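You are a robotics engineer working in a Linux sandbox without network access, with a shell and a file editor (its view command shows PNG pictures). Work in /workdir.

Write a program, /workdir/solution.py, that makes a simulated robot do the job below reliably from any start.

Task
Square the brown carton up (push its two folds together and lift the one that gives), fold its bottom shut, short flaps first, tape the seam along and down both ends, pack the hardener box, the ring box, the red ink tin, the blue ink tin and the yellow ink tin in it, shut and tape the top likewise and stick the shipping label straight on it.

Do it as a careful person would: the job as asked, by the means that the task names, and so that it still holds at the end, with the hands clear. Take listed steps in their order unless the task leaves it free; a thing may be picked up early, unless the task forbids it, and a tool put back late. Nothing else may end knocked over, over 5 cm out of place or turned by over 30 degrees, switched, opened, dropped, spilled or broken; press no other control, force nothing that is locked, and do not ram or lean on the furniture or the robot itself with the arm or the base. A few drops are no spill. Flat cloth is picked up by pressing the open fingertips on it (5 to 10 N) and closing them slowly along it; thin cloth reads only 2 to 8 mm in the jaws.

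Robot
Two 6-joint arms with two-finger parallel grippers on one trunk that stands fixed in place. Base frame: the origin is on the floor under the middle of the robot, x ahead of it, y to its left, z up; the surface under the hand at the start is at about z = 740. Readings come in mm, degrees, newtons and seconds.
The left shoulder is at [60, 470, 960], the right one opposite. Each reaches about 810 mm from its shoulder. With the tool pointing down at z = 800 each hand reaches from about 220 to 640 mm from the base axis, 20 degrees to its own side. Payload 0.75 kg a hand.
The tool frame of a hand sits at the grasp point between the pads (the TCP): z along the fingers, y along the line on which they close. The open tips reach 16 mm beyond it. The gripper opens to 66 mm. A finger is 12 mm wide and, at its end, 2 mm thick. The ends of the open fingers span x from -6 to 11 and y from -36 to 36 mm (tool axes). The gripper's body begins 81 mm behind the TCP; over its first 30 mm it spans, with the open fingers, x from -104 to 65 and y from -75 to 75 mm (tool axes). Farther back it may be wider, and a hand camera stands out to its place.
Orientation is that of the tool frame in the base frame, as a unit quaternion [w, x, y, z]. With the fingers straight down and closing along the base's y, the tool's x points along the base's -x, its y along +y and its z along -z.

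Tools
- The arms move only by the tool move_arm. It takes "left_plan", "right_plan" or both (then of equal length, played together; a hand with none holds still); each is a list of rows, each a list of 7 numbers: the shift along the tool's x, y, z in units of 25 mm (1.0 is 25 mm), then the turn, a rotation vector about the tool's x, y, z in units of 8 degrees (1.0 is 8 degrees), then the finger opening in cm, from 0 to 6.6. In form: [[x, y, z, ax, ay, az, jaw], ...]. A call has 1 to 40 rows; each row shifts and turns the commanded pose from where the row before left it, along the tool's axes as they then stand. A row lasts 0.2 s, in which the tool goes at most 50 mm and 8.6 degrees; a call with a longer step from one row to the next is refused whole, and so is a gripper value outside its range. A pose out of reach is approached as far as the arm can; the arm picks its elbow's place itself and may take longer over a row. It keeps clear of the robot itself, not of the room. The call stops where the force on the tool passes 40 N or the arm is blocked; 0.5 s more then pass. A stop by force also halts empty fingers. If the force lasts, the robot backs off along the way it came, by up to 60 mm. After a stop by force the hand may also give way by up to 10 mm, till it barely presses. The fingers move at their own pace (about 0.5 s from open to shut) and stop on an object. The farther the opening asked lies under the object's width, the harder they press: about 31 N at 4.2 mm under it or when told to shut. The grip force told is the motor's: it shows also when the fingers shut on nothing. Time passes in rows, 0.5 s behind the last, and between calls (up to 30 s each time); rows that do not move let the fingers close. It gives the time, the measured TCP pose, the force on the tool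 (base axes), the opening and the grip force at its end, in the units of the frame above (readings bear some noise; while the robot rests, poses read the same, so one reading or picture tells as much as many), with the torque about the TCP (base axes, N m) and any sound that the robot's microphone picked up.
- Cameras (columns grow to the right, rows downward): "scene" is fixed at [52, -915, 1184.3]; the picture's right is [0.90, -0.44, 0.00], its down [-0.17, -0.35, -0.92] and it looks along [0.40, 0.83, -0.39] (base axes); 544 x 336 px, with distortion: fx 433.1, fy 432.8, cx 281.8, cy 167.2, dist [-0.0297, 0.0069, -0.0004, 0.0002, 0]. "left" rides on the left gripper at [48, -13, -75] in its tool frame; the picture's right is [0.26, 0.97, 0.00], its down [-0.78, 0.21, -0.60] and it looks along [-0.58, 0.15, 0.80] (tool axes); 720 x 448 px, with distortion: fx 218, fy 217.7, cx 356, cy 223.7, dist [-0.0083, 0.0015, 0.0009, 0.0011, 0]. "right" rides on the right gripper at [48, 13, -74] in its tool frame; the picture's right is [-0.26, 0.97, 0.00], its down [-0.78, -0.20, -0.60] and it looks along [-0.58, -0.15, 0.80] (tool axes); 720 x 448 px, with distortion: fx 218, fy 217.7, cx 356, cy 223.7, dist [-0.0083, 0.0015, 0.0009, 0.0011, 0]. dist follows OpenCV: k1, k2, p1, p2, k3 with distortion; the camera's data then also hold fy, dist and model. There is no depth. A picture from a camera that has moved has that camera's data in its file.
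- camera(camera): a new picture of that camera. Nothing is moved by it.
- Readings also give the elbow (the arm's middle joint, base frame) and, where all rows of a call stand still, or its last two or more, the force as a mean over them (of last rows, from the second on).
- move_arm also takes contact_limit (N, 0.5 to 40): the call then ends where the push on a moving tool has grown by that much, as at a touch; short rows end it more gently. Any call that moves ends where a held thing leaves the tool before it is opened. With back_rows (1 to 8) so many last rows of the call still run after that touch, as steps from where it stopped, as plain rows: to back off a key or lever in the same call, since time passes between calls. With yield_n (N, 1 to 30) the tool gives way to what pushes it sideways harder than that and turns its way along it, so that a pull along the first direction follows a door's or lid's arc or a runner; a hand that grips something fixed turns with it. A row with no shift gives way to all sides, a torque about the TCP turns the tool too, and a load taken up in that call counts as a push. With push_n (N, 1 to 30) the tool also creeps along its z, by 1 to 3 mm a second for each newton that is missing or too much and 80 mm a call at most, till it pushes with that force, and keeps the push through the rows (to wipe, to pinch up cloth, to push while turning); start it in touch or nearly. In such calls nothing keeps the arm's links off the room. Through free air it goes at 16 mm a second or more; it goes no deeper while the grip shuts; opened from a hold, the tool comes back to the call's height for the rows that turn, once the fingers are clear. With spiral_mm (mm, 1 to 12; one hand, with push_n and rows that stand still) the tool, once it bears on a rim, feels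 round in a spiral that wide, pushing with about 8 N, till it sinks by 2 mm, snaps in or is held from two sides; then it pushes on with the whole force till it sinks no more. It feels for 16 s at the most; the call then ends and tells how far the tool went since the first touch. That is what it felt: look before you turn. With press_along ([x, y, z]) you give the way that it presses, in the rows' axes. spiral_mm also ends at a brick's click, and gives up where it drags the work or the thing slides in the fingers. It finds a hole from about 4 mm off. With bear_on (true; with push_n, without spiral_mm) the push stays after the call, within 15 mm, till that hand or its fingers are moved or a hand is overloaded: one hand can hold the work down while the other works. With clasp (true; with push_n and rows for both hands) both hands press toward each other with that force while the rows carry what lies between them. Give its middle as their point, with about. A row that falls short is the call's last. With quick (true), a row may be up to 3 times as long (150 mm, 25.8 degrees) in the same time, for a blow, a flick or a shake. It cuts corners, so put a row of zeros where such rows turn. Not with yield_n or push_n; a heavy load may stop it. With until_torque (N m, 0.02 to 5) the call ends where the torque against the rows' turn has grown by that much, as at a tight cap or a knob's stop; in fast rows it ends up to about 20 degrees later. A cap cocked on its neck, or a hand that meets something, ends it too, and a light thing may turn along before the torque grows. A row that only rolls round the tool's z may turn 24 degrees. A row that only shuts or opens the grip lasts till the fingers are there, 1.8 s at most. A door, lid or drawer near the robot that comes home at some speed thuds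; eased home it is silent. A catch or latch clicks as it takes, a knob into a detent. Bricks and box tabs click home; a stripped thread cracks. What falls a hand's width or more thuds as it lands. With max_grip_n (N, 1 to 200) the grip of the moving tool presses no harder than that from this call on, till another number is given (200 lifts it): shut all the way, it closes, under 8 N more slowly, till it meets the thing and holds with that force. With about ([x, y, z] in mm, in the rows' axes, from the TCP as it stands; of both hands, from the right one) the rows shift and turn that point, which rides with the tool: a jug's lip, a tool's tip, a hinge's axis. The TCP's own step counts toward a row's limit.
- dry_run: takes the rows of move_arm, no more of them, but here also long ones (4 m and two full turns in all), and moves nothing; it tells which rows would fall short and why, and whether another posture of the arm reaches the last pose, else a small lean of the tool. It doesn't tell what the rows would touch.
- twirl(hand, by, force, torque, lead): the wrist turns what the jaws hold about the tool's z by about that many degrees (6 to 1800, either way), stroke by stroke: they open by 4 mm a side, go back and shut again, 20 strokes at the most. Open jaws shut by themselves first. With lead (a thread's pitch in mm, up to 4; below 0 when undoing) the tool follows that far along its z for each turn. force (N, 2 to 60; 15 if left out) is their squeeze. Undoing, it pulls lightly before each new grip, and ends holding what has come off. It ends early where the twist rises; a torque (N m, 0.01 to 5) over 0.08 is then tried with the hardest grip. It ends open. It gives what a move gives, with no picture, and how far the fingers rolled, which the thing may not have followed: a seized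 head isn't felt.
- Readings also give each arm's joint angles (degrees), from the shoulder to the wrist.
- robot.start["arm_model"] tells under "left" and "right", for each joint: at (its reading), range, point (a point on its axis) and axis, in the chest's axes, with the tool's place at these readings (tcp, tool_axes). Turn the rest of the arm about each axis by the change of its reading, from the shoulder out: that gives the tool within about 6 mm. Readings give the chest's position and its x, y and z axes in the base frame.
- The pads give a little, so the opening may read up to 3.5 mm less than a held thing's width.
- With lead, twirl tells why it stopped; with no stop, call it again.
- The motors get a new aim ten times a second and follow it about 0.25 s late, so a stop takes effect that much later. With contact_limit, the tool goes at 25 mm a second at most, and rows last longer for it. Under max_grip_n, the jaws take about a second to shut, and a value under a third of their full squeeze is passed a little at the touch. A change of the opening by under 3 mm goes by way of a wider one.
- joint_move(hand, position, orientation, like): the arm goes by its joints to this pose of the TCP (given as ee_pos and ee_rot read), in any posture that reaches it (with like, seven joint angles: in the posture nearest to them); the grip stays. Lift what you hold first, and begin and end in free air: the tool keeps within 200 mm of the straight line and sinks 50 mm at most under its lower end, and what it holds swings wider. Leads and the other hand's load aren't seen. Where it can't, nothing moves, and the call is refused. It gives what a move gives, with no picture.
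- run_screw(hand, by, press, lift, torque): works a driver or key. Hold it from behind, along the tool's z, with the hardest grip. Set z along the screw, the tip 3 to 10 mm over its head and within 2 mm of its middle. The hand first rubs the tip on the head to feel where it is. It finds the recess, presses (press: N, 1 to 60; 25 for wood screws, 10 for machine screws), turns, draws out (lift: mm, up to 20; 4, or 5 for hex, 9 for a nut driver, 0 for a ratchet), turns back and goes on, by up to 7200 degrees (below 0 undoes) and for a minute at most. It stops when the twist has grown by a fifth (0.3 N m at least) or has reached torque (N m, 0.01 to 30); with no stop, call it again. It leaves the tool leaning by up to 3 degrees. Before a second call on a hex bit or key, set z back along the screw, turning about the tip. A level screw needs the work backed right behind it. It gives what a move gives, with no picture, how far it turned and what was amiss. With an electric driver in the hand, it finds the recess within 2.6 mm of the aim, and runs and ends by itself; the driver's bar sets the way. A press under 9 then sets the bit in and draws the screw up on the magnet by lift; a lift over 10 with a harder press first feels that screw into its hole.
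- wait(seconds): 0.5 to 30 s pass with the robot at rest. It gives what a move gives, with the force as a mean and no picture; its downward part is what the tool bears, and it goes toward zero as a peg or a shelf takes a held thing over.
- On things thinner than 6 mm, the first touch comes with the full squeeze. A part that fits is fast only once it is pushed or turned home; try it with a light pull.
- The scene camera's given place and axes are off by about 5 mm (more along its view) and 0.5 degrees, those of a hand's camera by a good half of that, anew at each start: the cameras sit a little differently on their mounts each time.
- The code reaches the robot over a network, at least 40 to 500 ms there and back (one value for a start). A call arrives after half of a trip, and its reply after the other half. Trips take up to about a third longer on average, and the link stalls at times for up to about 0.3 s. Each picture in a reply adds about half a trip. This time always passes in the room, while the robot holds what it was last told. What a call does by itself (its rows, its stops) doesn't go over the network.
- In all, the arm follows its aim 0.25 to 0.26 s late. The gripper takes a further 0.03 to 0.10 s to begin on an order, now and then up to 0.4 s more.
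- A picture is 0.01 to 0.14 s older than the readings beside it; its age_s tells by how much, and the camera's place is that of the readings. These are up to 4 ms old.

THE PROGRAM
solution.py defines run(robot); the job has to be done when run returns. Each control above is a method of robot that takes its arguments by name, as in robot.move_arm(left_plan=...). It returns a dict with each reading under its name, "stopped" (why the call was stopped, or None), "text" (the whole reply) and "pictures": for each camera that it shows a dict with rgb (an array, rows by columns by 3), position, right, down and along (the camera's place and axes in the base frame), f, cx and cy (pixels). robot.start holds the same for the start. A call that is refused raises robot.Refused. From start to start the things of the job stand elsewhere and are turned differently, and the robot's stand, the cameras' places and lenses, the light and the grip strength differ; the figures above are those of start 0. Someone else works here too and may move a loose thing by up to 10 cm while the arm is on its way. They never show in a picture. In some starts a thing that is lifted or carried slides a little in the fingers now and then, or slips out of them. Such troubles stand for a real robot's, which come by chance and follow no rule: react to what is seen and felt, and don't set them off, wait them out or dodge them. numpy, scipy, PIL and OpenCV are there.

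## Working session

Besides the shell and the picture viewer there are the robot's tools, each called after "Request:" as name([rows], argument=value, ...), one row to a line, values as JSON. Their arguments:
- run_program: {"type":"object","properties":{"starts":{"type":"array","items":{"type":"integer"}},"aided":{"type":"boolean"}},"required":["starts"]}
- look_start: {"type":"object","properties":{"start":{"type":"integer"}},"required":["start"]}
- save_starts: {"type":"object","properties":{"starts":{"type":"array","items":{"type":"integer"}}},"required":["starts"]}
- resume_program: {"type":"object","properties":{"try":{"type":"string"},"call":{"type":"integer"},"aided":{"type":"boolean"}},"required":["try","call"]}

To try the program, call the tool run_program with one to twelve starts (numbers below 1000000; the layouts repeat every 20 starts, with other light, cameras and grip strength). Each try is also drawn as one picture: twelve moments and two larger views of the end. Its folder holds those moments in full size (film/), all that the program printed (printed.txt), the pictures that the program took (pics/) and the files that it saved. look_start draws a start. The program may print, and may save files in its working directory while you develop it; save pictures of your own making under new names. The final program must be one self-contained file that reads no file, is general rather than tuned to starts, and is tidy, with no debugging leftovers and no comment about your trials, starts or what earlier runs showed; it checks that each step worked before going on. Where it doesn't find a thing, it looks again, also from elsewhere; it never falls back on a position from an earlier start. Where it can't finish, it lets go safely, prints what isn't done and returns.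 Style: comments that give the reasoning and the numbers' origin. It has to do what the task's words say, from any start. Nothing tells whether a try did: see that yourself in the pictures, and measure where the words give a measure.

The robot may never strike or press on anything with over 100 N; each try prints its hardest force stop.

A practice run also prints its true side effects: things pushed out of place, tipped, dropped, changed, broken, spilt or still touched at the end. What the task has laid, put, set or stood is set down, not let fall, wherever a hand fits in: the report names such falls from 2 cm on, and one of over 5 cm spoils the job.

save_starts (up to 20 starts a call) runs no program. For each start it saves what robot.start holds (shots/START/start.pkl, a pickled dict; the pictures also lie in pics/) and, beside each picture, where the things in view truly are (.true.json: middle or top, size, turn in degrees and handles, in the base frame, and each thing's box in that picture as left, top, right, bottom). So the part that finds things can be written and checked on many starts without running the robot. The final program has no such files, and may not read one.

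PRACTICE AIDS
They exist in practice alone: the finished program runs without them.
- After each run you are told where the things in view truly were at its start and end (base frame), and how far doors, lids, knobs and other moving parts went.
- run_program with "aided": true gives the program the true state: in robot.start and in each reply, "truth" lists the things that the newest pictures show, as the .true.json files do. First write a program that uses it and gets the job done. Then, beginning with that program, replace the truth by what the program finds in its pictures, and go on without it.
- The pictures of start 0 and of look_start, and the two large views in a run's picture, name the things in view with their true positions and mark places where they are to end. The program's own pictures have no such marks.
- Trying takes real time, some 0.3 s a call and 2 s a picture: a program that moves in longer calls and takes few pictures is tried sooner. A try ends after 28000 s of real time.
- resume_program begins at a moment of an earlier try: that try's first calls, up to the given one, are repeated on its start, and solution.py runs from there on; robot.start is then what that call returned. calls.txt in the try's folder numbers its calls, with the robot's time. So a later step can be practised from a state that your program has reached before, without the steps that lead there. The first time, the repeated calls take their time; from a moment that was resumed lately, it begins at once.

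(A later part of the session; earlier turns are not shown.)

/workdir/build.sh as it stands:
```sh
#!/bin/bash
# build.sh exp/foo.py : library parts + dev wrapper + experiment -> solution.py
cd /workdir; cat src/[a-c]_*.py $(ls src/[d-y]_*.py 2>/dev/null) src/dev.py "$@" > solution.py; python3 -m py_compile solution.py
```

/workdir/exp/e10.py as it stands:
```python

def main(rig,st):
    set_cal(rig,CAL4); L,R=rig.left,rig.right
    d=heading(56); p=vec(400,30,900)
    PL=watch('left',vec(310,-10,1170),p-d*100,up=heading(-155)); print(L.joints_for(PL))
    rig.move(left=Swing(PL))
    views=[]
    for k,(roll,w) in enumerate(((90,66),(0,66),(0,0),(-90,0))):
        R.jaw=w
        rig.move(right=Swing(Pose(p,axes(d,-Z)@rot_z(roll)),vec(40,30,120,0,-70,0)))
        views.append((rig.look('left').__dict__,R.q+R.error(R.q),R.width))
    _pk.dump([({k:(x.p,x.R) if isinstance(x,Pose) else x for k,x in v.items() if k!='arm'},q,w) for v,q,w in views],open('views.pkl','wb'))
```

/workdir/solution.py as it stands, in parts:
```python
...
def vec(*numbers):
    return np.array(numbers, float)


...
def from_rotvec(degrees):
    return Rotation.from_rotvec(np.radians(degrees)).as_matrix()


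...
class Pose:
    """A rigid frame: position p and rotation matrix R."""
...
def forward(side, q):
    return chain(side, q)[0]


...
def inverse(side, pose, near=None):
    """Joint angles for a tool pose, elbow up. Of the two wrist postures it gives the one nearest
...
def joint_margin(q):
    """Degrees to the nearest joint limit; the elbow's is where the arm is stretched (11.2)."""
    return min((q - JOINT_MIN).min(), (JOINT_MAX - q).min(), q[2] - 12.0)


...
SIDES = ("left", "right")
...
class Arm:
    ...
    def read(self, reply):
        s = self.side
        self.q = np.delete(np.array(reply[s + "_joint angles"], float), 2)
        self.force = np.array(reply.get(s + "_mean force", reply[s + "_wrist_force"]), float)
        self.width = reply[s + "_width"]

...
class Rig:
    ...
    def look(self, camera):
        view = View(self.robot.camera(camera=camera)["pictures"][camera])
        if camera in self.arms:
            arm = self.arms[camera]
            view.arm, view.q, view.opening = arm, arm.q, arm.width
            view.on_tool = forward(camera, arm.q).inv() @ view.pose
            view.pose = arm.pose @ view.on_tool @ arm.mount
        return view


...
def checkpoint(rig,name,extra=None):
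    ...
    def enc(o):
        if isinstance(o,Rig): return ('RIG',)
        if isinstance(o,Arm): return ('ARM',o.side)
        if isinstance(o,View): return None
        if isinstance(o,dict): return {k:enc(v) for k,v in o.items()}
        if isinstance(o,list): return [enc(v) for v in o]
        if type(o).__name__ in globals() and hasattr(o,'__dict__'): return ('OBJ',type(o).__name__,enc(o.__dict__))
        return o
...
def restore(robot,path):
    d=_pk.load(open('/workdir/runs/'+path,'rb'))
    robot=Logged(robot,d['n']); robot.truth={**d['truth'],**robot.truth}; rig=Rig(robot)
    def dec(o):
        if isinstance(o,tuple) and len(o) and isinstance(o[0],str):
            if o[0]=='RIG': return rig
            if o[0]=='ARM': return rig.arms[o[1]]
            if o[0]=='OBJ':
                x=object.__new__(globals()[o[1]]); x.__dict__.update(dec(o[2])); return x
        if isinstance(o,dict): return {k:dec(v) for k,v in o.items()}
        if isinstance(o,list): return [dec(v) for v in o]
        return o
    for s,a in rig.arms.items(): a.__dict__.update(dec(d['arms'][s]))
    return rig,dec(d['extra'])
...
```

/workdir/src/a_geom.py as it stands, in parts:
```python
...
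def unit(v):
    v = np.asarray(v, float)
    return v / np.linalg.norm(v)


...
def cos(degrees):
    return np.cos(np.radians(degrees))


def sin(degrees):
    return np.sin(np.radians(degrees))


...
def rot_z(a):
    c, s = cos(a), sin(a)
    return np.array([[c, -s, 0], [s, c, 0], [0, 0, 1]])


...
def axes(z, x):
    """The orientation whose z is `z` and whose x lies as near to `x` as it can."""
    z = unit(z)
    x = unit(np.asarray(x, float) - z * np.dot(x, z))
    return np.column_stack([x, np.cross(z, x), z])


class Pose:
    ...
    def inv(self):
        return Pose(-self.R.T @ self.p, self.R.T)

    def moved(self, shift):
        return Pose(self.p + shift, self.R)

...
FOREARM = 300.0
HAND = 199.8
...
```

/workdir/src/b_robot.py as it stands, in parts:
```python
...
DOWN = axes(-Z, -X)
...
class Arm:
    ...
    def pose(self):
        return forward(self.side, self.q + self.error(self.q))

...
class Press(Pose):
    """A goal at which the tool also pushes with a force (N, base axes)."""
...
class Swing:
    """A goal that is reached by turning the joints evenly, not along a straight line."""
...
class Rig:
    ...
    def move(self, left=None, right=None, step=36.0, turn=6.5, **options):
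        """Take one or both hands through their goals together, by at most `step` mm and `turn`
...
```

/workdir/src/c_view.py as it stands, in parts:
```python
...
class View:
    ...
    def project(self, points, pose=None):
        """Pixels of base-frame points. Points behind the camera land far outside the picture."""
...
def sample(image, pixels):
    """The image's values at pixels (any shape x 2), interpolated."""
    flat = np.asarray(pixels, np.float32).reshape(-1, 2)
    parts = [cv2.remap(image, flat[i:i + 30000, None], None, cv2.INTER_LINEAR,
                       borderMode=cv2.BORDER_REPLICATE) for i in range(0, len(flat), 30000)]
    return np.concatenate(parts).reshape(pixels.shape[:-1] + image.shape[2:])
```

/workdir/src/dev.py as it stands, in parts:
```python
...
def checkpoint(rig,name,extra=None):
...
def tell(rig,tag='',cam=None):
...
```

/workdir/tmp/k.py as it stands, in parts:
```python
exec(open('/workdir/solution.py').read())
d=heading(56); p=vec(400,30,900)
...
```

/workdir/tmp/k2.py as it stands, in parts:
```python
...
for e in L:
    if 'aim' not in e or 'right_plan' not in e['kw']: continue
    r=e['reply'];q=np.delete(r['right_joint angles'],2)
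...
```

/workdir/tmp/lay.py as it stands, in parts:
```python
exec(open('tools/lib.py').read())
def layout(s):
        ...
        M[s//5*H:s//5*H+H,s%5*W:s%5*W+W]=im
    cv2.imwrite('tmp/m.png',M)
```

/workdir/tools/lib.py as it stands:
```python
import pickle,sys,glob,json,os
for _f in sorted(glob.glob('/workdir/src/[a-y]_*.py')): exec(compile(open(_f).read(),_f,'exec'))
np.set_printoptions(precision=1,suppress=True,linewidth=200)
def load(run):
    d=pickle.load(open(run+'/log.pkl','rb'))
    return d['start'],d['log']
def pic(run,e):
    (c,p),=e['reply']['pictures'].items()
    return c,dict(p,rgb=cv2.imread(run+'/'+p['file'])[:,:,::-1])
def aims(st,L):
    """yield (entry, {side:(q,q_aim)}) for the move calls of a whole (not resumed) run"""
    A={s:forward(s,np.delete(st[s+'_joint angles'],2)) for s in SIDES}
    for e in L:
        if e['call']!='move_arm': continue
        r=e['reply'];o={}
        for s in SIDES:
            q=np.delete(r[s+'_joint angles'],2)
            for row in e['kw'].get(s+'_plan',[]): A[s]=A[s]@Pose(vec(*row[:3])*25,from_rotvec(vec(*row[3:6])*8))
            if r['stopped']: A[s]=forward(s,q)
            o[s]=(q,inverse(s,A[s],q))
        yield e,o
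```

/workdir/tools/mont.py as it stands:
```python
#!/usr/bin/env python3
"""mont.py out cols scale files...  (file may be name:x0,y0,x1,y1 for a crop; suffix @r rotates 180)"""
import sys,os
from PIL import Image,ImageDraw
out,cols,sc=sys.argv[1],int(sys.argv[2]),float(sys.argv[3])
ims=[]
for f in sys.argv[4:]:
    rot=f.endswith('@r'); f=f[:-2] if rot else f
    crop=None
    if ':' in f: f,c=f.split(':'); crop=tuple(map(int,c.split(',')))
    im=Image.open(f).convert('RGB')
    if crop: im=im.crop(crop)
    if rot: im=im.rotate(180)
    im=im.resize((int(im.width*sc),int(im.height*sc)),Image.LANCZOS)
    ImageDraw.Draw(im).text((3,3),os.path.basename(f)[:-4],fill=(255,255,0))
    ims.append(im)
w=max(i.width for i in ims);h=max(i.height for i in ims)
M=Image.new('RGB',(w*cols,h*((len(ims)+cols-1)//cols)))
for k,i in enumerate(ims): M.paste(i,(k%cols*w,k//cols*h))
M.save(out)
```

```bash
cd /workdir && cat > tools/mock.py <<'E'
#!/usr/bin/env python3
"""mock.py [start] : run solution.py on a purely kinematic robot (finds reach errors and bugs)."""
import sys,os,pickle,json,glob,time
os.makedirs('/workdir/tmp/mock',exist_ok=True); os.chdir('/workdir/tmp/mock')
g={'__name__':'sol'}; exec(compile(open('/workdir/solution.py').read(),'solution.py','exec'),g); globals().update({k:v for k,v in g.items() if not k.startswith('__')})
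s=int(sys.argv[1]) if len(sys.argv)>1 else 4
class Mock:
    class Refused(Exception): pass
    def __init__(self):
        self.start=pickle.load(open(f'/workdir/shots/{s}/start.pkl','rb')); self.t=0
        self.start['truth']=[t for f in glob.glob(f'/workdir/shots/{s}/pics/*.true.json') for t in json.load(open(f))['things']]
        self.q={k:np.delete(self.start[k+'_joint angles'],2) for k in SIDES}; self.aim={k:forward(k,self.q[k]) for k in SIDES}; self.w={k:66 for k in SIDES}
        if g.get('RESUME'):
            d=pickle.load(open('/workdir/runs/'+g['RESUME'],'rb')); self.start['truth']=list(d['truth'].values())
            for k in SIDES: a=d['arms'][k]; self.q[k]=a['q']; self.aim[k]=Pose(a['aim'][2]['p'],a['aim'][2]['R']); self.w[k]=a['width']
    def reply(self):
        r=dict(self.start,stopped=None,text='',pictures={},time=self.t)
        for k in SIDES: r[k+'_joint angles']=list(np.insert(self.q[k],2,0)); r[k+'_width']=self.w[k]; r[k+'_mean force']=[0,0,0]
        return r
    def move_arm(self,**kw):
        for k in SIDES:
            for row in kw.get(k+'_plan',[]):
                self.aim[k]=self.aim[k]@Pose(vec(*row[:3])*25,from_rotvec(vec(*row[3:6])*8)); self.w[k]=row[6]*10
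                self.q[k]=inverse(k,self.aim[k],self.q[k])
                if joint_margin(self.q[k])<0: print('MOCK: command beyond the joints',k,self.q[k])
        self.t+=0.8+0.2*len(kw.get('left_plan') or kw['right_plan'])
        return self.reply()
    def wait(self,seconds): self.t+=seconds; return self.reply()
    def camera(self,camera): return dict(self.reply(),pictures={camera:self.start['pictures'][camera]})
g['tell']=lambda *a,**k: None
m=Mock(); t=time.time(); g['run'](m); print('mock: robot time %.0f s, cpu %.1f s'%(m.t,time.time()-t))
E
chmod +x tools/mock.py
sed -i 's/vec(310,-10,1170)/vec(280,0,1160)/' exp/e10.py; ./build.sh exp/e10.py; tools/mock.py
```

```text
[59.5 26.4 49.8  1.5 88.8 82.2]
mock: robot time 14 s, cpu 0.1 s
```

Request:
run_program(starts=[4], aided=true)

```text
start 4: the program ran to its end; ended at 14 s after 9 calls; force stops 0; side effects: none; picture: runs/016_start4/film.png
truly, at the start (base frame, mm): brown carton middle [380.0, -120.0, 742.0], turned -90.0 degrees; hardener box middle [410.0, 270.0, 756.0], turned -79.0 degrees; brown carton inside top [335.0, -120.0, 823.0], turned -90.0 degrees; ring box middle [417.0, 52.0, 752.0], turned -160.0 degrees; ink tin middle [311.0, 64.0, 760.0], turned -128.0 degrees; ink tin middle [278.0, 140.0, 760.0], turned -2.0 degrees; ink tin middle [495.0, 233.0, 760.0], turned 157.0 degrees; shipping label middle [520.0, 110.0, 815.0], turned -90.0 degrees; brown carton left bottom flap middle [293.0, -90.0, 748.0], turned to 0.0 degrees (shut 90.0, open 0.0); brown carton left wall middle [380.0, -90.0, 748.0], turned to 2.0 degrees (shut 90.0, open 0.0); brown carton front bottom flap middle [289.0, -120.0, 742.0], turned to 0.0 degrees (shut 90.0, open 0.0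); brown carton left top flap middle [467.0, -90.0, 748.0], turned to 0.0 degrees (shut 90.0, open 0.0); brown carton back bottom flap middle [289.0, -280.0, 751.0], turned to 0.0 degrees (shut 90.0, open 0.0); brown carton front top flap middle [471.0, -120.0, 742.0], turned to 0.0 degrees (shut 90.0, open 0.0); brown carton back wall middle [380.0, -280.0, 751.0], turned to 178.0 degrees (shut 90.0, open 0.0); brown carton right bottom flap middle [293.0, -310.0, 745.0], turned to -0.0 degrees (shut 90.0, open 0.0)
truly, at the end (base frame, mm): hardener box middle [410.0, 270.0, 756.0], turned -79.0 degrees; brown carton inside top [335.0, -120.0, 823.0], turned -90.0 degrees; ring box middle [417.0, 52.0, 752.0], turned -160.0 degrees; ink tin middle [311.0, 64.0, 760.0], turned -128.0 degrees; ink tin middle [278.0, 140.0, 760.0], turned -2.0 degrees; ink tin middle [495.0, 233.0, 760.0], turned 157.0 degrees; shipping label middle [520.0, 110.0, 815.0], turned -90.0 degrees; brown carton left wall middle [380.0, -90.0, 748.0], turned to 2.0 degrees (shut 90.0, open 0.0); brown carton left top flap middle [467.0, -90.0, 748.0], turned to 0.0 degrees (shut 90.0, open 0.0); label feeder middle [546.0, 110.0, 777.0], turned -90.0 degrees; brown carton left bottom flap middle [293.0, -90.0, 748.0], turned to 0.0 degrees (shut 90.0, open 0.0); brown carton front top flap middle [471.0, -120.0, 742.0], turned to 0.0 degrees (shut 90.0, open 0.0); brown carton front bottom flap middle [289.0, -120.0, 742.0], turned to 0.0 degrees (shut 90.0, open 0.0); brown carton back wall middle [380.0, -280.0, 751.0], turned to 178.0 degrees (shut 90.0, open 0.0); brown carton back top flap middle [471.0, -280.0, 751.0], turned to 0.0 degrees (shut 90.0, open 0.0); brown carton back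 bottom flap middle [289.0, -280.0, 751.0], turned to 0.0 degrees (shut 90.0, open 0.0)
truly, parts that move: brown carton left bottom flap turns from 90 (shut) to 0 (open) degrees: 0 at the start, 0 to 0 on the way, 0 at the end; brown carton left wall turns from 90 (shut) to 0 (open) degrees: 2 at the start, 2 to 2 on the way, 2 at the end; brown carton front bottom flap turns from 90 (shut) to 0 (open) degrees: 0 at the start, 0 to 0 on the way, 0 at the end; brown carton left top flap turns from 90 (shut) to 0 (open) degrees: 0 at the start, 0 to 0 on the way, 0 at the end; brown carton back bottom flap turns from 90 (shut) to 0 (open) degrees: 0 at the start, 0 to 0 on the way, 0 at the end; brown carton front top flap turns from 90 (shut) to 0 (open) degrees: 0 at the start, 0 to 0 on the way, 0 at the end; brown carton back wall turns from 90 (shut) to 0 (open) degrees: 178 at the start, 178 to 178 on the way, 178 at the end; brown carton right bottom flap turns from 90 (shut) to 0 (open) degrees: -0 at the start, -0 to -0 on the way, -0 at the end
[59.5 26.4 49.8  1.5 88.8 82.2]
```

```bash
cd /workdir && cat > tmp/hand.py <<'E'
exec(open('tools/lib.py').read())
V=[]
for d,q,w in pickle.load(open('runs/016_start4/views.pkl','rb')):
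    v=object.__new__(View); v.__dict__.update(d); v.pose=Pose(*d['pose']); V.append((v,forward('right',q),w))
ims=[]
for k,(v,T,w) in enumerate(V):
    e=T.inv()@v.pose.p; print(e,w)
    a=X if k in(0,3) else Y; sc=2.2
    zz,aa=np.meshgrid(np.arange(-300,40,1/sc),np.arange(-140,100,1/sc))
    im=sample(v.rgb,v.project(T@(zz[...,None]*Z+aa[...,None]*a)))
    im=(255*(im/255.)**0.55).astype(np.uint8)[:,:,::-1].copy()
    for z in range(-300,40,20):
        for b in range(-140,100,20): cv2.circle(im,(int((z+300)*sc),int((b+140)*sc)),1,(0,0,255) if z%100 and b else (0,255,255),-1)
        cv2.putText(im,str(z),(int((z+300)*sc)-12,12),0,.35,(255,0,0))
    for b in range(-140,100,20): cv2.putText(im,str(b),(0,int((b+140)*sc)),0,.35,(255,0,0))
    ims.append(im)
cv2.imwrite('tmp/m.png',np.vstack([np.hstack(ims[:2]),np.hstack([ims[3],ims[2]])]))
E
python3 tmp/hand.py
```

```text
[ 87.6 261.  -96.4] 65.9
[-262.4   87.4  -94.9] 65.9
[-263.3   84.2  -93.9] 0.0
[ -85.7 -263.9  -94.5] 0.0
```

View /workdir/tmp/m.png

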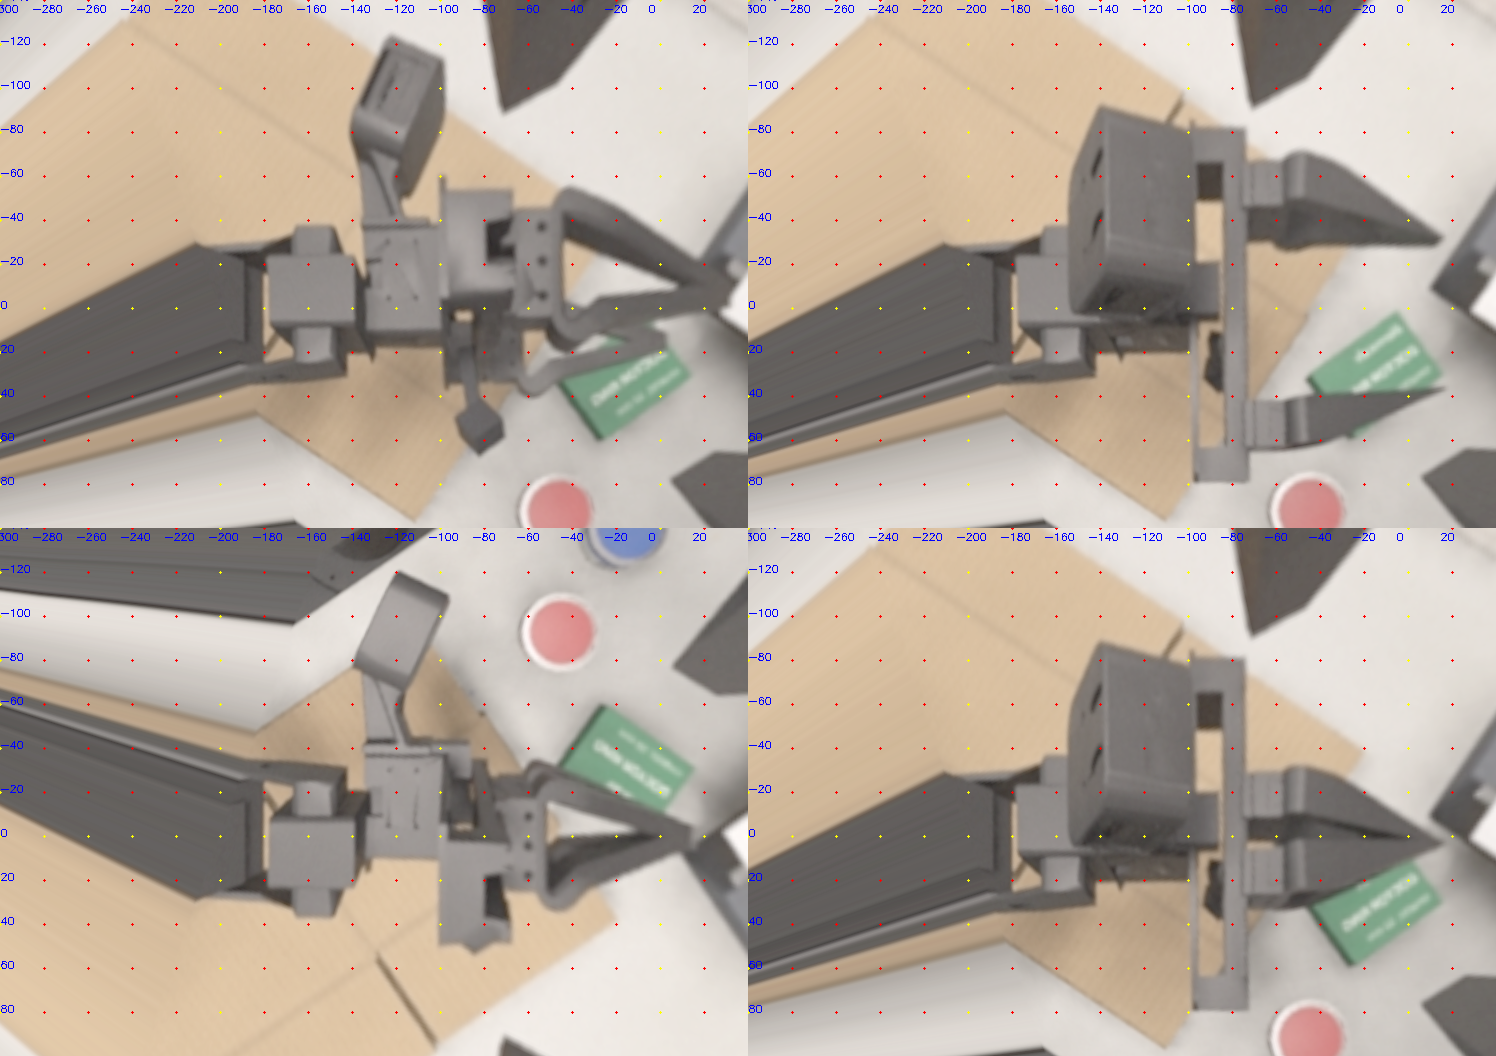

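```bash
cd /workdir
cat runs/008_start4/printed.txt | tail -12 | cut -c1-150
cat > exp/e11.py <<'E'

RESUME='008_start4/ck_start.pkl'
def at(p,R,c): return Pose(p-R@vec(*c),R)
def main(rig,st):
    L,R=rig.left,rig.right
    C=Pose([380,-120,740],rot_z(-90)); u=C.R[:,0]
    def left(al,x=0,z=4.5): return at(C@vec(-110+x,0,z),axes(-Z*cos(al)+u*sin(al),-u),(-6,0,16))
    def right(a,ar): return at(C@vec(111+160*cos(a),0,160*sin(a)+8*max(cos(a),0)+2),axes(-Z*cos(ar)-u*sin(ar),u),(-9,0,6))
    for a,F,N,al,ar in ((12,22,0,22,8),(20,14,0,22,8),(30,8,0,24,4),(45,5,0,28,-4),(60,3,1,32,-12),(72,2,3,36,-20),(80,1,4,38,-25)):
        d=C.R@unit(vec(220+160*cos(a),0,160*sin(a))); w=u*cos(a)+Z*sin(a)
        f=-F*d-N*w
        rig.move(left=Press(left(al,z=12*sin(al)),-(f@u)*u-Z),right=Press(right(a,ar),f),step=10)
        if a>=45: tell(rig,f'a{a}','scene')
    checkpoint(rig,'a80')
    rig.move(left=[left(38,-30,15),left(30,-90,100)]); tell(rig,'left off','scene')
    for a,N in ((90,4),(105,3),(120,2)):
        w=u*cos(a)+Z*sin(a)
        rig.move(right=Press(right(a,-25),-N*w-u),step=10); tell(rig,f'a{a}','scene')
    checkpoint(rig,'a120')
    rig.move(right=[right(105,-25),right(90,-25).moved(3*Z),right(75,-25).moved(15*Z)],step=8); tell(rig,'free','scene')
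    rig.robot.wait(seconds=10); tell(rig,'later','scene')
    checkpoint(rig,'free')
E
./build.sh exp/e11.py; tools/mock.py
```

```text
[24] F25: L err[-3.7 -5.   0.5] F[ 0. 22.  0.] w66 R err[4.5 3.1 2. ] F[  0. -24.   2.] w66 | C[382, -121, 742] y-90 t1 W 2/2 B -0 1 0? 0? T 0 -0 0? -
[26]   lift: L err[-2.8 -5.9  0.9] F[ 1. 20. -1.] w66 R err[3.3 3.5 2.9] F[ -0. -20.  -2.] w66 | C[382, -122, 743] y-90 t0 W 8/8 B -0 1 0? 0? T 0 -0 0
CHECKPOINT start call 27 t=26.0
[29] a12: L err[-2.8 -5.9  0.9] F[ 0. 22.  0.] w66 R err[3.6 3.4 1.9] F[  3. -21.   0.] w66 | C[382, -122, 742] y-90 t0 W 12/12 B -0 1 0? 0? T 0 -0 0?
[31] a20: L err[-2.8 -5.9  0.9] F[ 0. 15.  1.] w66 R err[2.2 3.3 1.9] F[  0. -12.   0.] w66 | C[382, -122, 742] y-90 t0 W 20/20 B -0 1 0? 0? T 0 -0 0?
[33] a30: L err[-2.6 -6.3  1.1] F[-1.  9.  1.] w66 R err[0.7 2.2 1.2] F[-0. -6. -2.] w66 | C[382, -123, 742] y-90 t0 W 29/29 B -0 1 1 0? T 0 -0 0? -
[35] a45: L err[-2.8 -6.5  1.1] F[-4.  9.  0.] w66 R err[-0.3 -0.4  0.5] F[-0. -5. -1.] w66 | C[381, -124, 743] y-90 t0 W 44/44 B -0 1 1 0? T 0 -0 0? 
[37] a60: L err[-2.8 -6.5  1.1] F[-1.  5.  3.] w66 R err[-0.1 -3.3  1. ] F[-1. -5.  1.] w66 | C[381, -125, 743] y-90 t1 W 58/58 B -0 1 1 0? T 0 -0 0? 
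[39] a75: L err[ 1.2 -3.9  0.3] F[-1.  6.  3.] w66 R err[  2.4 -10.4   2.2] F[-2. -9.  0.] w66 | C[385, -123, 743] y-91 t1 W 70/70 B -0 1 1 0? T 0 -0 
[41] a90: L err[19.4 11.6  0.2] F[-2. 18.  7.] w66 R err[ 15.  -38.5  -2.4] F[ -6. -28.  10.] w66 | C[403, -110, 743] y-92 t0 W 70/70 B -0 1 1 0? T 0 
CHECKPOINT up call 42 t=38.3
[45] back: L err[-2.2 -5.8  0.7] F[-0.  4.  0.] w66 R err[-0.7 -6.  -0.3] F[ 5. -0. -2.] w66 | C[391, -126, 744] y-89 t1 W 67/67 B -0 1 1? -0 T 0 -0 0
CHECKPOINT a80 call 34 t=10.600000000000001
CHECKPOINT a120 call 38 t=17.200000000000003
CHECKPOINT free call 41 t=32.6
mock: robot time 33 s, cpu 0.2 s
```

Request:
resume_program(try="008_start4", call=27, aided=true)

```text
start 4: the program ran to its end; ended at 60 s after 26 calls; force stops 0; side effects: none; picture: runs/017_start4/film.png
truly, at the start (base frame, mm): brown carton middle [380.0, -120.0, 742.0], turned -90.0 degrees; hardener box middle [410.0, 270.0, 756.0], turned -79.0 degrees; brown carton inside top [335.0, -120.0, 823.0], turned -90.0 degrees; ring box middle [417.0, 52.0, 752.0], turned -160.0 degrees; ink tin middle [311.0, 64.0, 760.0], turned -128.0 degrees; ink tin middle [278.0, 140.0, 760.0], turned -2.0 degrees; ink tin middle [495.0, 233.0, 760.0], turned 157.0 degrees; shipping label middle [520.0, 110.0, 815.0], turned -90.0 degrees; brown carton left bottom flap middle [293.0, -90.0, 748.0], turned to 0.0 degrees (shut 90.0, open 0.0); brown carton left wall middle [380.0, -90.0, 748.0], turned to 2.0 degrees (shut 90.0, open 0.0); brown carton front bottom flap middle [289.0, -120.0, 742.0], turned to 0.0 degrees (shut 90.0, open 0.0); brown carton left top flap middle [467.0, -90.0, 748.0], turned to 0.0 degrees (shut 90.0, open 0.0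); brown carton back bottom flap middle [289.0, -280.0, 751.0], turned to 0.0 degrees (shut 90.0, open 0.0); brown carton front top flap middle [471.0, -120.0, 742.0], turned to 0.0 degrees (shut 90.0, open 0.0); brown carton back wall middle [380.0, -280.0, 751.0], turned to 178.0 degrees (shut 90.0, open 0.0); brown carton right bottom flap middle [293.0, -310.0, 745.0], turned to -0.0 degrees (shut 90.0, open 0.0)
truly, at the end (base frame, mm): brown carton middle [375.0, -55.0, 754.0], turned -95.0 degrees; hardener box middle [410.0, 270.0, 756.0], turned -79.0 degrees; brown carton inside top [330.0, -61.0, 835.0], turned -95.0 degrees; ring box middle [418.0, 82.0, 752.0], turned -162.0 degrees; ink tin middle [311.0, 88.0, 760.0], turned -125.0 degrees; ink tin middle [278.0, 140.0, 760.0], turned -2.0 degrees; ink tin middle [495.0, 233.0, 760.0], turned 157.0 degrees; shipping label middle [520.0, 110.0, 815.0], turned -90.0 degrees; brown carton left wall middle [378.0, -24.0, 790.0], turned to 20.6 degrees (shut 90.0, open 0.0); brown carton back wall middle [361.0, -210.0, 797.0], turned to 159.4 degrees (shut 90.0, open 0.0); brown carton left bottom flap middle [291.0, -16.0, 790.0], turned to -0.4 degrees (shut 90.0, open 0.0); brown carton back top flap middle [452.0, -219.0, 797.0], turned to 0.0 degrees (shut 90.0, open 0.0); brown carton left top flap middle [465.0, -32.0, 790.0], turned to 0.3 degrees (shut 90.0, open 0.0); brown carton right wall middle [358.0, -242.0, 761.0], turned to 20.6 degrees (shut 90.0, open 0.0); brown carton right top flap middle [445.0, -250.0, 761.0], turned to -0.0 degrees (shut 90.0, open 0.0); label feeder middle [546.0, 110.0, 777.0], turned -90.0 degrees
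truly, parts that move: brown carton left bottom flap turns from 90 (shut) to 0 (open) degrees: 0 at the start, -0.4 to 0 on the way, -0.4 at the end; brown carton left wall turns from 90 (shut) to 0 (open) degrees: 2 at the start, 2 to 77.5 on the way, 20.6 at the end; brown carton front bottom flap turns from 90 (shut) to 0 (open) degrees: 0 at the start, 0 to 0 on the way, 0 at the end; brown carton left top flap turns from 90 (shut) to 0 (open) degrees: 0 at the start, 0 to 0.3 on the way, 0.3 at the end; brown carton back bottom flap turns from 90 (shut) to 0 (open) degrees: 0 at the start, -0.2 to 0 on the way, -0.2 at the end; brown carton front top flap turns from 90 (shut) to 0 (open) degrees: 0 at the start, 0 to 0 on the way, 0 at the end; brown carton back wall turns from 90 (shut) to 0 (open) degrees: 178 at the start, 102.5 to 178 on the way, 159.4 at the end; brown carton right bottom flap turns from 90 (shut) to 0 (open) degrees: -0 at the start, -0 to 0.6 on the way, 0.6 at the end
[32] a45: L err[-3.5 -5.1  1. ] F[ 3. -2. -2.] w66 R err[ 2.3 -2.7  1.5] F[-0. -4. -2.] w66 | C[381, -123, 746] y-90 t1 W 39/39 B -0 1 0? -0 T 0 -0 0? 0?
[34] a60: L err[-3.  -4.1  1.3] F[ 1. -1.  0.] w66 R err[ 2.9 -3.4  0.4] F[-3. -6.  0.] w66 | C[381, -122, 744] y-90 t0 W 56/56 B -0 1 0? -0 T 0 -0 0? 0?
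[36] a72: L err[-1.7 -4.3  3.9] F[ 3. -2.  1.] w66 R err[ 4.6 -5.1  1.7] F[-3. -6.  3.] w66 | C[382, -123, 745] y-90 t2 W 69/69 B -0 1 0? -0 T 0 -0 0? 0?
[38] a80: L err[-1.9 -4.6  5.3] F[ 1. -2.  2.] w66 R err[ 5.7 -6.6  3.5] F[-4. -6.  6.] w66 | C[383, -123, 746] y-90 t2 W 78/78 B -0 1 0? -0 T 0 -0 0? 0?
CHECKPOINT a80 call 39 t=37.0
[41] left off: L err[ 0.6 -1.4 -0.2] F[ 3. -3. -2.] w66 R err[ 4.1 -2.2 -0.7] F[-3. -3.  0.] w66 | C[375, -55, 754] y-95 t7 W 21/21 B -0 1? 0? -0 T 0 -0 0? 0
[43] a90: L err[-0.   0.3 -0.7] F[ 3. -4. -2.] w66 R err[ 4.3 -1.9 -0.5] F[-3. -4. -0.] w66 | C[375, -55, 754] y-95 t7 W 21/21 B -0 1? 0? -0 T 0 -0 0? 0
[45] a105: L err[-0.4  0.6 -0.3] F[ 4. -2. -2.] w66 R err[ 5.  -2.8  0.3] F[-3. -4.  0.] w66 | C[375, -55, 754] y-95 t7 W 21/21 B -0 1? 0? -0 T 0 -0 0? 0
[47] a120: L err[-0.4  0.6 -0.3] F[ 2. -3. -2.] w66 R err[ 6.  -3.8  1.3] F[-3. -6. -0.] w66 | C[375, -55, 754] y-95 t7 W 21/21 B -0 1? 0? -0 T 0 -0 0? 0
CHECKPOINT a120 call 48 t=44.3
[50] free: L err[-0.7  0.9 -0. ] F[ 4. -2. -2.] w66 R err[ 3.8 -3.3  1.7] F[ 3.  3. -1.] w66 | C[375, -55, 754] y-95 t7 W 21/21 B -0 1? 0? -0? T 0 -0 0? 0
[52] later: L err[-0.7  0.9 -0. ] F[ 4. -2. -2.] w66 R err[ 3.8 -3.3  1.7] F[ 3.  3. -1.] w66 | C[375, -55, 754] y-95 t7 W 21/21 B -0 1? 0? -0? T 0 -0 0? 0
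CHECKPOINT free call 53 t=60.3
```

```bash
cd /workdir/runs/017_start4; python3 ../../tools/mont.py ../../tmp/m2.png 3 1.5 $(for f in c034_scene.png c038_scene.png c041_scene.png; do echo $f:100,40,460,336; done)
```

```text
(no output)
```

View /workdir/tmp/m2.png

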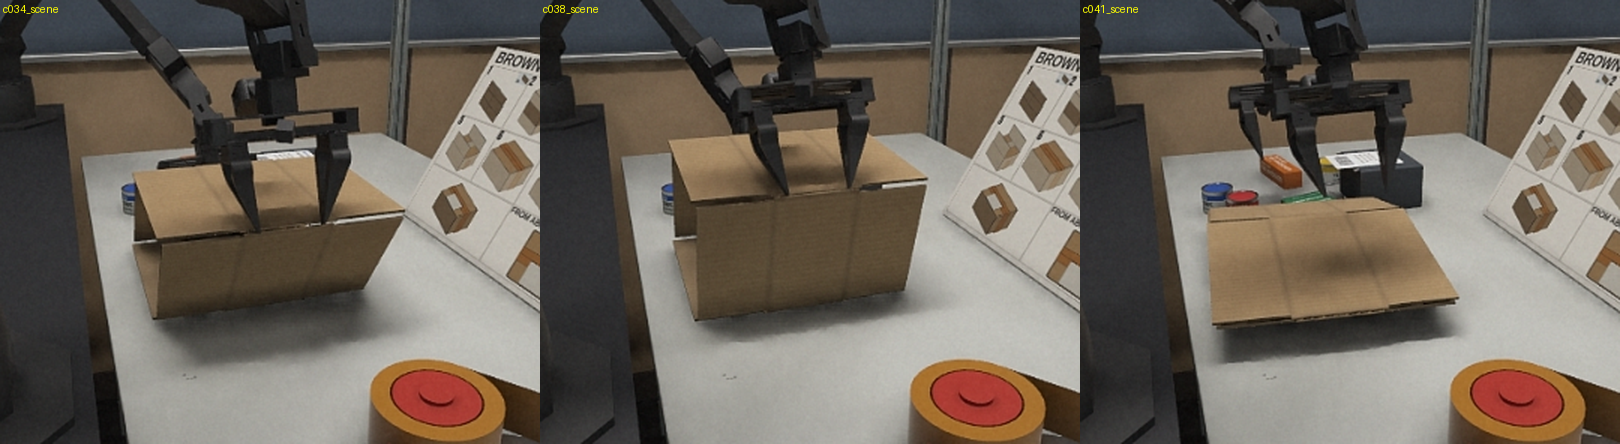

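```bash
cd /workdir
cat > exp/e12.py <<'E'

RESUME='017_start4/ck_a80.pkl'
def at(p,R,c): return Pose(p-R@vec(*c),R)
def main(rig,st):
    L,R=rig.left,rig.right
    C=Pose([380,-200,740],rot_z(-90)); u=C.R[:,0]
    def left(al,x=0,z=4.5): return at(C@vec(-110+x,0,z),axes(-Z*cos(al)+u*sin(al),-u),(-6,0,16))
    def right(a,ar): return at(C@vec(111+160*cos(a),0,160*sin(a)+8*max(cos(a),0)+2),axes(-Z*cos(ar)-u*sin(ar),u),(-9,0,6))
    def go(a,F,N,al,ar):
        d=C.R@unit(vec(220+160*cos(a),0,160*sin(a))); w=u*cos(a)+Z*sin(a)
        f=-F*d-N*w
        rig.move(left=Press(left(al,z=12*sin(al)),-(f@u)*u-Z),right=Press(right(a,ar),f),step=10)
        tell(rig,f'a{a}','scene')
    go(80,1,3,38,-25); go(90,1,3,50,-25)
    checkpoint(rig,'a90')
    go(80,0,0,50,-25); go(65,0,0,50,-25); go(90,1,3,50,-25); go(101,1,3,54,-25)
    checkpoint(rig,'a100')
    go(90,0,0,50,-25); go(80,0,0,50,-25); go(65,0,0,50,-25)
E
./build.sh exp/e12.py; tools/mock.py
```

```text
CHECKPOINT a90 call 41 t=3.8000000000000007
CHECKPOINT a100 call 45 t=10.600000000000001
mock: robot time 15 s, cpu 0.1 s
```

Request:
resume_program(try="017_start4", call=39, aided=true)

```text
start 4: the program ran to its end; ended at 54 s after 20 calls; force stops 0; side effects: sp carton left is still touched; picture: runs/018_start4/film.png
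truly, at the start (base frame, mm): brown carton middle [380.0, -120.0, 742.0], turned -90.0 degrees; hardener box middle [410.0, 270.0, 756.0], turned -79.0 degrees; brown carton inside top [335.0, -120.0, 823.0], turned -90.0 degrees; ring box middle [417.0, 52.0, 752.0], turned -160.0 degrees; ink tin middle [311.0, 64.0, 760.0], turned -128.0 degrees; ink tin middle [278.0, 140.0, 760.0], turned -2.0 degrees; ink tin middle [495.0, 233.0, 760.0], turned 157.0 degrees; shipping label middle [520.0, 110.0, 815.0], turned -90.0 degrees; brown carton left bottom flap middle [293.0, -90.0, 748.0], turned to 0.0 degrees (shut 90.0, open 0.0); brown carton left wall middle [380.0, -90.0, 748.0], turned to 2.0 degrees (shut 90.0, open 0.0); brown carton front bottom flap middle [289.0, -120.0, 742.0], turned to 0.0 degrees (shut 90.0, open 0.0); brown carton left top flap middle [467.0, -90.0, 748.0], turned to 0.0 degrees (shut 90.0, open 0.0); brown carton back bottom flap middle [289.0, -280.0, 751.0], turned to 0.0 degrees (shut 90.0, open 0.0); brown carton front top flap middle [471.0, -120.0, 742.0], turned to 0.0 degrees (shut 90.0, open 0.0); brown carton back wall middle [380.0, -280.0, 751.0], turned to 178.0 degrees (shut 90.0, open 0.0); brown carton right bottom flap middle [293.0, -310.0, 745.0], turned to -0.0 degrees (shut 90.0, open 0.0)
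truly, at the end (base frame, mm): brown carton middle [385.0, -199.0, 742.0], turned -90.0 degrees; hardener box middle [410.0, 270.0, 756.0], turned -79.0 degrees; brown carton inside top [340.0, -199.0, 823.0], turned -90.0 degrees; ring box middle [416.0, 54.0, 752.0], turned -161.0 degrees; ink tin middle [315.0, 79.0, 760.0], turned -163.0 degrees; ink tin middle [278.0, 140.0, 760.0], turned -2.0 degrees; shipping label middle [520.0, 110.0, 815.0], turned -90.0 degrees; brown carton left wall middle [385.0, -158.0, 784.0], turned to 28.5 degrees (shut 90.0, open 0.0); brown carton back wall middle [384.0, -339.0, 822.0], turned to 151.5 degrees (shut 90.0, open 0.0); brown carton left bottom flap middle [298.0, -157.0, 784.0], turned to -0.4 degrees (shut 90.0, open 0.0); brown carton right wall middle [384.0, -380.0, 780.0], turned to 28.5 degrees (shut 90.0, open 0.0); brown carton left top flap middle [473.0, -159.0, 784.0], turned to 0.0 degrees (shut 90.0, open 0.0); brown carton back bottom flap middle [293.0, -339.0, 822.0], turned to -0.2 degrees (shut 90.0, open 0.0); brown carton back top flap middle [475.0, -340.0, 822.0], turned to 0.0 degrees (shut 90.0, open 0.0); brown carton right bottom flap middle [296.0, -379.0, 780.0], turned to 0.6 degrees (shut 90.0, open 0.0); brown carton front bottom flap middle [294.0, -198.0, 742.0], turned to 0.8 degrees (shut 90.0, open 0.0)
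truly, parts that move: brown carton left bottom flap turns from 90 (shut) to 0 (open) degrees: 0 at the start, -0.4 to 0 on the way, -0.4 at the end; brown carton left wall turns from 90 (shut) to 0 (open) degrees: 2 at the start, 2 to 84.9 on the way, 28.5 at the end; brown carton front bottom flap turns from 90 (shut) to 0 (open) degrees: 0 at the start, 0 to 0.8 on the way, 0.8 at the end; brown carton left top flap turns from 90 (shut) to 0 (open) degrees: 0 at the start, 0 to 0 on the way, 0 at the end; brown carton back bottom flap turns from 90 (shut) to 0 (open) degrees: 0 at the start, -0.2 to 0 on the way, -0.2 at the end; brown carton front top flap turns from 90 (shut) to 0 (open) degrees: 0 at the start, 0 to 0 on the way, 0 at the end; brown carton back wall turns from 90 (shut) to 0 (open) degrees: 178 at the start, 95.1 to 178 on the way, 151.5 at the end; brown carton right bottom flap turns from 90 (shut) to 0 (open) degrees: -0 at the start, -0 to 0.6 on the way, 0.6 at the end
[41] a80: L err[7.4 4.3 1.5] F[-4. 12.  7.] w66 R err[ 3.9 -4.3  0.8] F[3. 1. 0.] w66 | C[387, -196, 744] y-92 t1 W 74/74 B -0 1 0? -0 T 0 -0 0? 0?
[43] a90: L err[5.6 1.6 2.5] F[0. 3. 4.] w66 R err[ 5.1 -6.5  6. ] F[-5. -5.  9.] w66 | C[386, -198, 745] y-92 t2 W 85/85 B -0 1 0? -0 T 0 -0 0? 0?
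CHECKPOINT a90 call 44 t=41.6
[46] a80: L err[5.6 2.1 1.8] F[0. 3. 6.] w66 R err[ 3.8 -5.1  2.5] F[ 3.  3. -0.] w66 | C[387, -197, 745] y-91 t1 W 74/74 B -0 1 0? -0 T 0 -0 0? 0?
[48] a65: L err[5.6 2.  1.9] F[-2.  5.  7.] w66 R err[ 3.1 -3.   2.6] F[ 4.  3. -2.] w66 | C[386, -198, 742] y-91 t0 W 28/28 B -0 1 0? -0 T 0 -0? 0? 0
[50] a90: L err[5.6 2.  1.9] F[-1.  3.  6.] w66 R err[ 3.5 -2.8 -0.2] F[-3. -2. -0.] w66 | C[386, -198, 742] y-91 t0 W 28/28 B -0 1? 1 -0 T 0 -0? 0? 0
[52] a101: L err[5.7 1.1 1.6] F[0. 2. 5.] w66 R err[ 3.3 -4.6 -0. ] F[-4. -3. -1.] w66 | C[386, -198, 742] y-91 t0 W 28/28 B -0 1? 1 -0 T 0 -0? 0? 0
CHECKPOINT a100 call 53 t=49.1
[55] a90: L err[6.9 0.5 2.5] F[-2.  9.  4.] w66 R err[ 3.4 -3.4  1.6] F[ 4.  3. -2.] w66 | C[386, -198, 742] y-91 t0 W 28/28 B -0 1? 1 -0 T 0 -0? 0? 0
[57] a80: L err[ 6.4 -0.8  2. ] F[ 2. -1. -0.] w66 R err[ 4.  -3.3  2.5] F[ 4.  3. -1.] w66 | C[386, -198, 742] y-91 t0 W 28/28 B -0 1? 1 -0 T 0 -0? 0? 0
[59] a65: L err[ 6.  -1.6  3.1] F[ 2. -1. -2.] w66 R err[ 2.7 -2.4  1.6] F[ 3.  3. -1.] w66 | C[385, -199, 742] y-90 t0 W 28/28 B -0 1 1? -0 T 0 -0? 0? 0
```

```bash
cd /workdir && python3 - <<'E'
s=open('exp/e12.py').read()
s=s.replace("017_start4/ck_a80","018_start4/ck_a90").replace("[380,-200,740]","[384,-230,740]")
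s=s[:s.index("    go(80,1,3,38")]+"""    go(90,1,2,50,-25); go(100,1,2,54,-25); go(108,1,2,56,-25)
    checkpoint(rig,'a100')
    go(100,0,1,54,-25); go(92,0,1,54,-25); go(84,0,1,50,-25); go(76,0,1,50,-25); go(65,0,1,50,-25)
"""
open('exp/e12.py','w').write(s)
E
./build.sh exp/e12.py; tools/mock.py
```

```text
CHECKPOINT a100 call 47 t=4.2
mock: robot time 11 s, cpu 0.1 s
```

Request:
resume_program(try="018_start4", call=44, aided=true)

```text
start 4: the program ran to its end; ended at 53 s after 17 calls; force stops 1, the hardest at 40 N; side effects: sp carton left is still touched; picture: runs/019_start4/film.png
truly, at the start (base frame, mm): brown carton middle [380.0, -120.0, 742.0], turned -90.0 degrees; hardener box middle [410.0, 270.0, 756.0], turned -79.0 degrees; brown carton inside top [335.0, -120.0, 823.0], turned -90.0 degrees; ring box middle [417.0, 52.0, 752.0], turned -160.0 degrees; ink tin middle [311.0, 64.0, 760.0], turned -128.0 degrees; ink tin middle [278.0, 140.0, 760.0], turned -2.0 degrees; ink tin middle [495.0, 233.0, 760.0], turned 157.0 degrees; shipping label middle [520.0, 110.0, 815.0], turned -90.0 degrees; brown carton left bottom flap middle [293.0, -90.0, 748.0], turned to 0.0 degrees (shut 90.0, open 0.0); brown carton left wall middle [380.0, -90.0, 748.0], turned to 2.0 degrees (shut 90.0, open 0.0); brown carton front bottom flap middle [289.0, -120.0, 742.0], turned to 0.0 degrees (shut 90.0, open 0.0); brown carton left top flap middle [467.0, -90.0, 748.0], turned to 0.0 degrees (shut 90.0, open 0.0); brown carton back bottom flap middle [289.0, -280.0, 751.0], turned to 0.0 degrees (shut 90.0, open 0.0); brown carton front top flap middle [471.0, -120.0, 742.0], turned to 0.0 degrees (shut 90.0, open 0.0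); brown carton back wall middle [380.0, -280.0, 751.0], turned to 178.0 degrees (shut 90.0, open 0.0); brown carton right bottom flap middle [293.0, -310.0, 745.0], turned to -0.0 degrees (shut 90.0, open 0.0)
truly, at the end (base frame, mm): brown carton middle [387.0, -227.0, 745.0], turned -89.0 degrees; hardener box middle [410.0, 270.0, 756.0], turned -79.0 degrees; brown carton inside top [342.0, -229.0, 826.0], turned -89.0 degrees; ring box middle [416.0, 54.0, 752.0], turned -161.0 degrees; ink tin middle [315.0, 79.0, 760.0], turned -163.0 degrees; ink tin middle [278.0, 140.0, 760.0], turned -2.0 degrees; ink tin middle [495.0, 233.0, 760.0], turned 157.0 degrees; shipping label middle [520.0, 110.0, 815.0], turned -90.0 degrees; brown carton back wall middle [388.0, -346.0, 855.0], turned to 136.9 degrees (shut 90.0, open 0.0); brown carton left wall middle [386.0, -175.0, 804.0], turned to 43.1 degrees (shut 90.0, open 0.0); brown carton right wall middle [389.0, -398.0, 795.0], turned to 43.1 degrees (shut 90.0, open 0.0); brown carton back bottom flap middle [297.0, -347.0, 855.0], turned to -0.2 degrees (shut 90.0, open 0.0); brown carton left bottom flap middle [298.0, -176.0, 804.0], turned to -0.4 degrees (shut 90.0, open 0.0); brown carton left top flap middle [473.0, -174.0, 804.0], turned to 0.0 degrees (shut 90.0, open 0.0); brown carton back top flap middle [479.0, -345.0, 855.0], turned to 0.0 degrees (shut 90.0, open 0.0); brown carton right bottom flap middle [301.0, -398.0, 796.0], turned to 0.6 degrees (shut 90.0, open 0.0)
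truly, parts that move: brown carton left bottom flap turns from 90 (shut) to 0 (open) degrees: 0 at the start, -0.4 to 0 on the way, -0.4 at the end; brown carton left wall turns from 90 (shut) to 0 (open) degrees: 2 at the start, 2 to 104 on the way, 43.1 at the end; brown carton front bottom flap turns from 90 (shut) to 0 (open) degrees: 0 at the start, 0 to 0.9 on the way, 0.8 at the end; brown carton left top flap turns from 90 (shut) to 0 (open) degrees: 0 at the start, 0 to 0 on the way, 0 at the end; brown carton back bottom flap turns from 90 (shut) to 0 (open) degrees: 0 at the start, -0.2 to 0 on the way, -0.2 at the end; brown carton front top flap turns from 90 (shut) to 0 (open) degrees: 0 at the start, 0 to 0.3 on the way, 0.3 at the end; brown carton back wall turns from 90 (shut) to 0 (open) degrees: 178 at the start, 76 to 178 on the way, 136.9 at the end; brown carton right bottom flap turns from 90 (shut) to 0 (open) degrees: -0 at the start, -0 to 0.6 on the way, 0.6 at the end
[45] stopped: stopped in row 3 (left hand): the force on the tool passed its limit at 40 N (the readings are from after the stop); the commanded pose is now the measured one
[46] a90: L err[0. 0. 0.] F[ 4. -4. -0.] w66 R err[0. 0. 0.] F[-4. -4.  0.] w66 | C[389, -203, 745] y-93 t2 W 82/82 B -0 1 1 -0 T 0 -0 0 0
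[48] a100: L err[14.6 12.1  3. ] F[-5. 15. 10.] w66 R err[ 9.8 -2.   9.9] F[-2. -4. 13.] w66 | C[397, -217, 746] y-92 t2 W 93/93 B -0 1 1 -0 T 0 -0 0 0
[50] a108: L err[14.5 10.8  1.9] F[1. 6. 6.] w66 R err[10.1  3.6 12.4] F[-1.  0. 16.] w66 | C[397, -219, 746] y-92 t2 W 104/104 B -0 1 1 -0 T 0 -0 0 0
CHECKPOINT a100 call 51 t=46.4
[53] a100: L err[14.7  9.5  3. ] F[1. 5. 2.] w66 R err[ 8.5 -0.4 10.1] F[3. 1. 9.] w66 | C[396, -220, 746] y-92 t2 W 94/94 B -0 1 1 -0 T 0 -0 0 0
[55] a92: L err[13.6  9.1  2.8] F[1. 5. 2.] w66 R err[ 6.8 -0.9  6.6] F[4. 1. 5.] w66 | C[396, -220, 746] y-92 t2 W 86/86 B -0 1 1 -0 T 0 -0 0 0
[57] a84: L err[12.9  8.   2.7] F[1. 2. 0.] w66 R err[4.8 0.1 2.4] F[4. 2. 1.] w66 | C[394, -221, 745] y-92 t2 W 79/79 B -0 1 1 -0 T 0 -0 0 0
[59] a76: L err[1.8 1.7 2.7] F[ 0.  1. -2.] w66 R err[3.8 2.6 2. ] F[ 4.  2. -0.] w66 | C[387, -226, 745] y-89 t2 W 74/74 B -0 1 1? -0 T 0 -0 0? 0
[61] a65: L err[0.8 1.2 2.7] F[-0. -1. -2.] w66 R err[2.8 3.4 1.5] F[ 4.  2. -1.] w66 | C[387, -227, 745] y-89 t2 W 46/46 B -0 1 1? -0 T 0 -0 0? 0
```

```bash
cd /workdir
cat > exp/e13.py <<'E'

RESUME='018_start4/ck_a90.pkl'
def at(p,R,c): return Pose(p-R@vec(*c),R)
def main(rig,st):
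    L,R=rig.left,rig.right
    C=Pose([382,-200,740],rot_z(-90)); u=C.R[:,0]
    def right(a,ar,dx=0): return at(C@vec(dx+111+160*cos(a),0,160*sin(a)+8*max(cos(a),0)+2),axes(-Z*cos(ar)-u*sin(ar),u),(-9,0,6))
    P=L.goal
    rig.move(left=P.moved(-15*u+3*Z),step=4); tell(rig,'left off','scene')
    rig.move(left=[P.moved(-60*u+60*Z),Swing(Pose([330,200,980],DOWN))]); tell(rig,'left away','scene')
    for a,N,dx in ((105,3,0),(120,1,0),(135,1,10),(150,1,30),(165,1,50)):
        rig.move(right=Press(right(a,-25,dx),-N*Z),step=10); tell(rig,f'a{a}','scene')
    checkpoint(rig,'flat')
    for a in (150,130,110,95,80):
        rig.move(right=right(a,-25,50).moved(6*Z),step=10); tell(rig,f'a{a}','scene')
    rig.move(right=right(70,-25,50).moved(40*Z),step=10); tell(rig,f'free','scene')
    rig.robot.wait(seconds=20); tell(rig,'later','scene')
    checkpoint(rig,'free')
E
./build.sh exp/e13.py; tools/mock.py
```

```text
CHECKPOINT flat call 51 t=16.0
CHECKPOINT free call 59 t=48.0
mock: robot time 48 s, cpu 0.4 s
```

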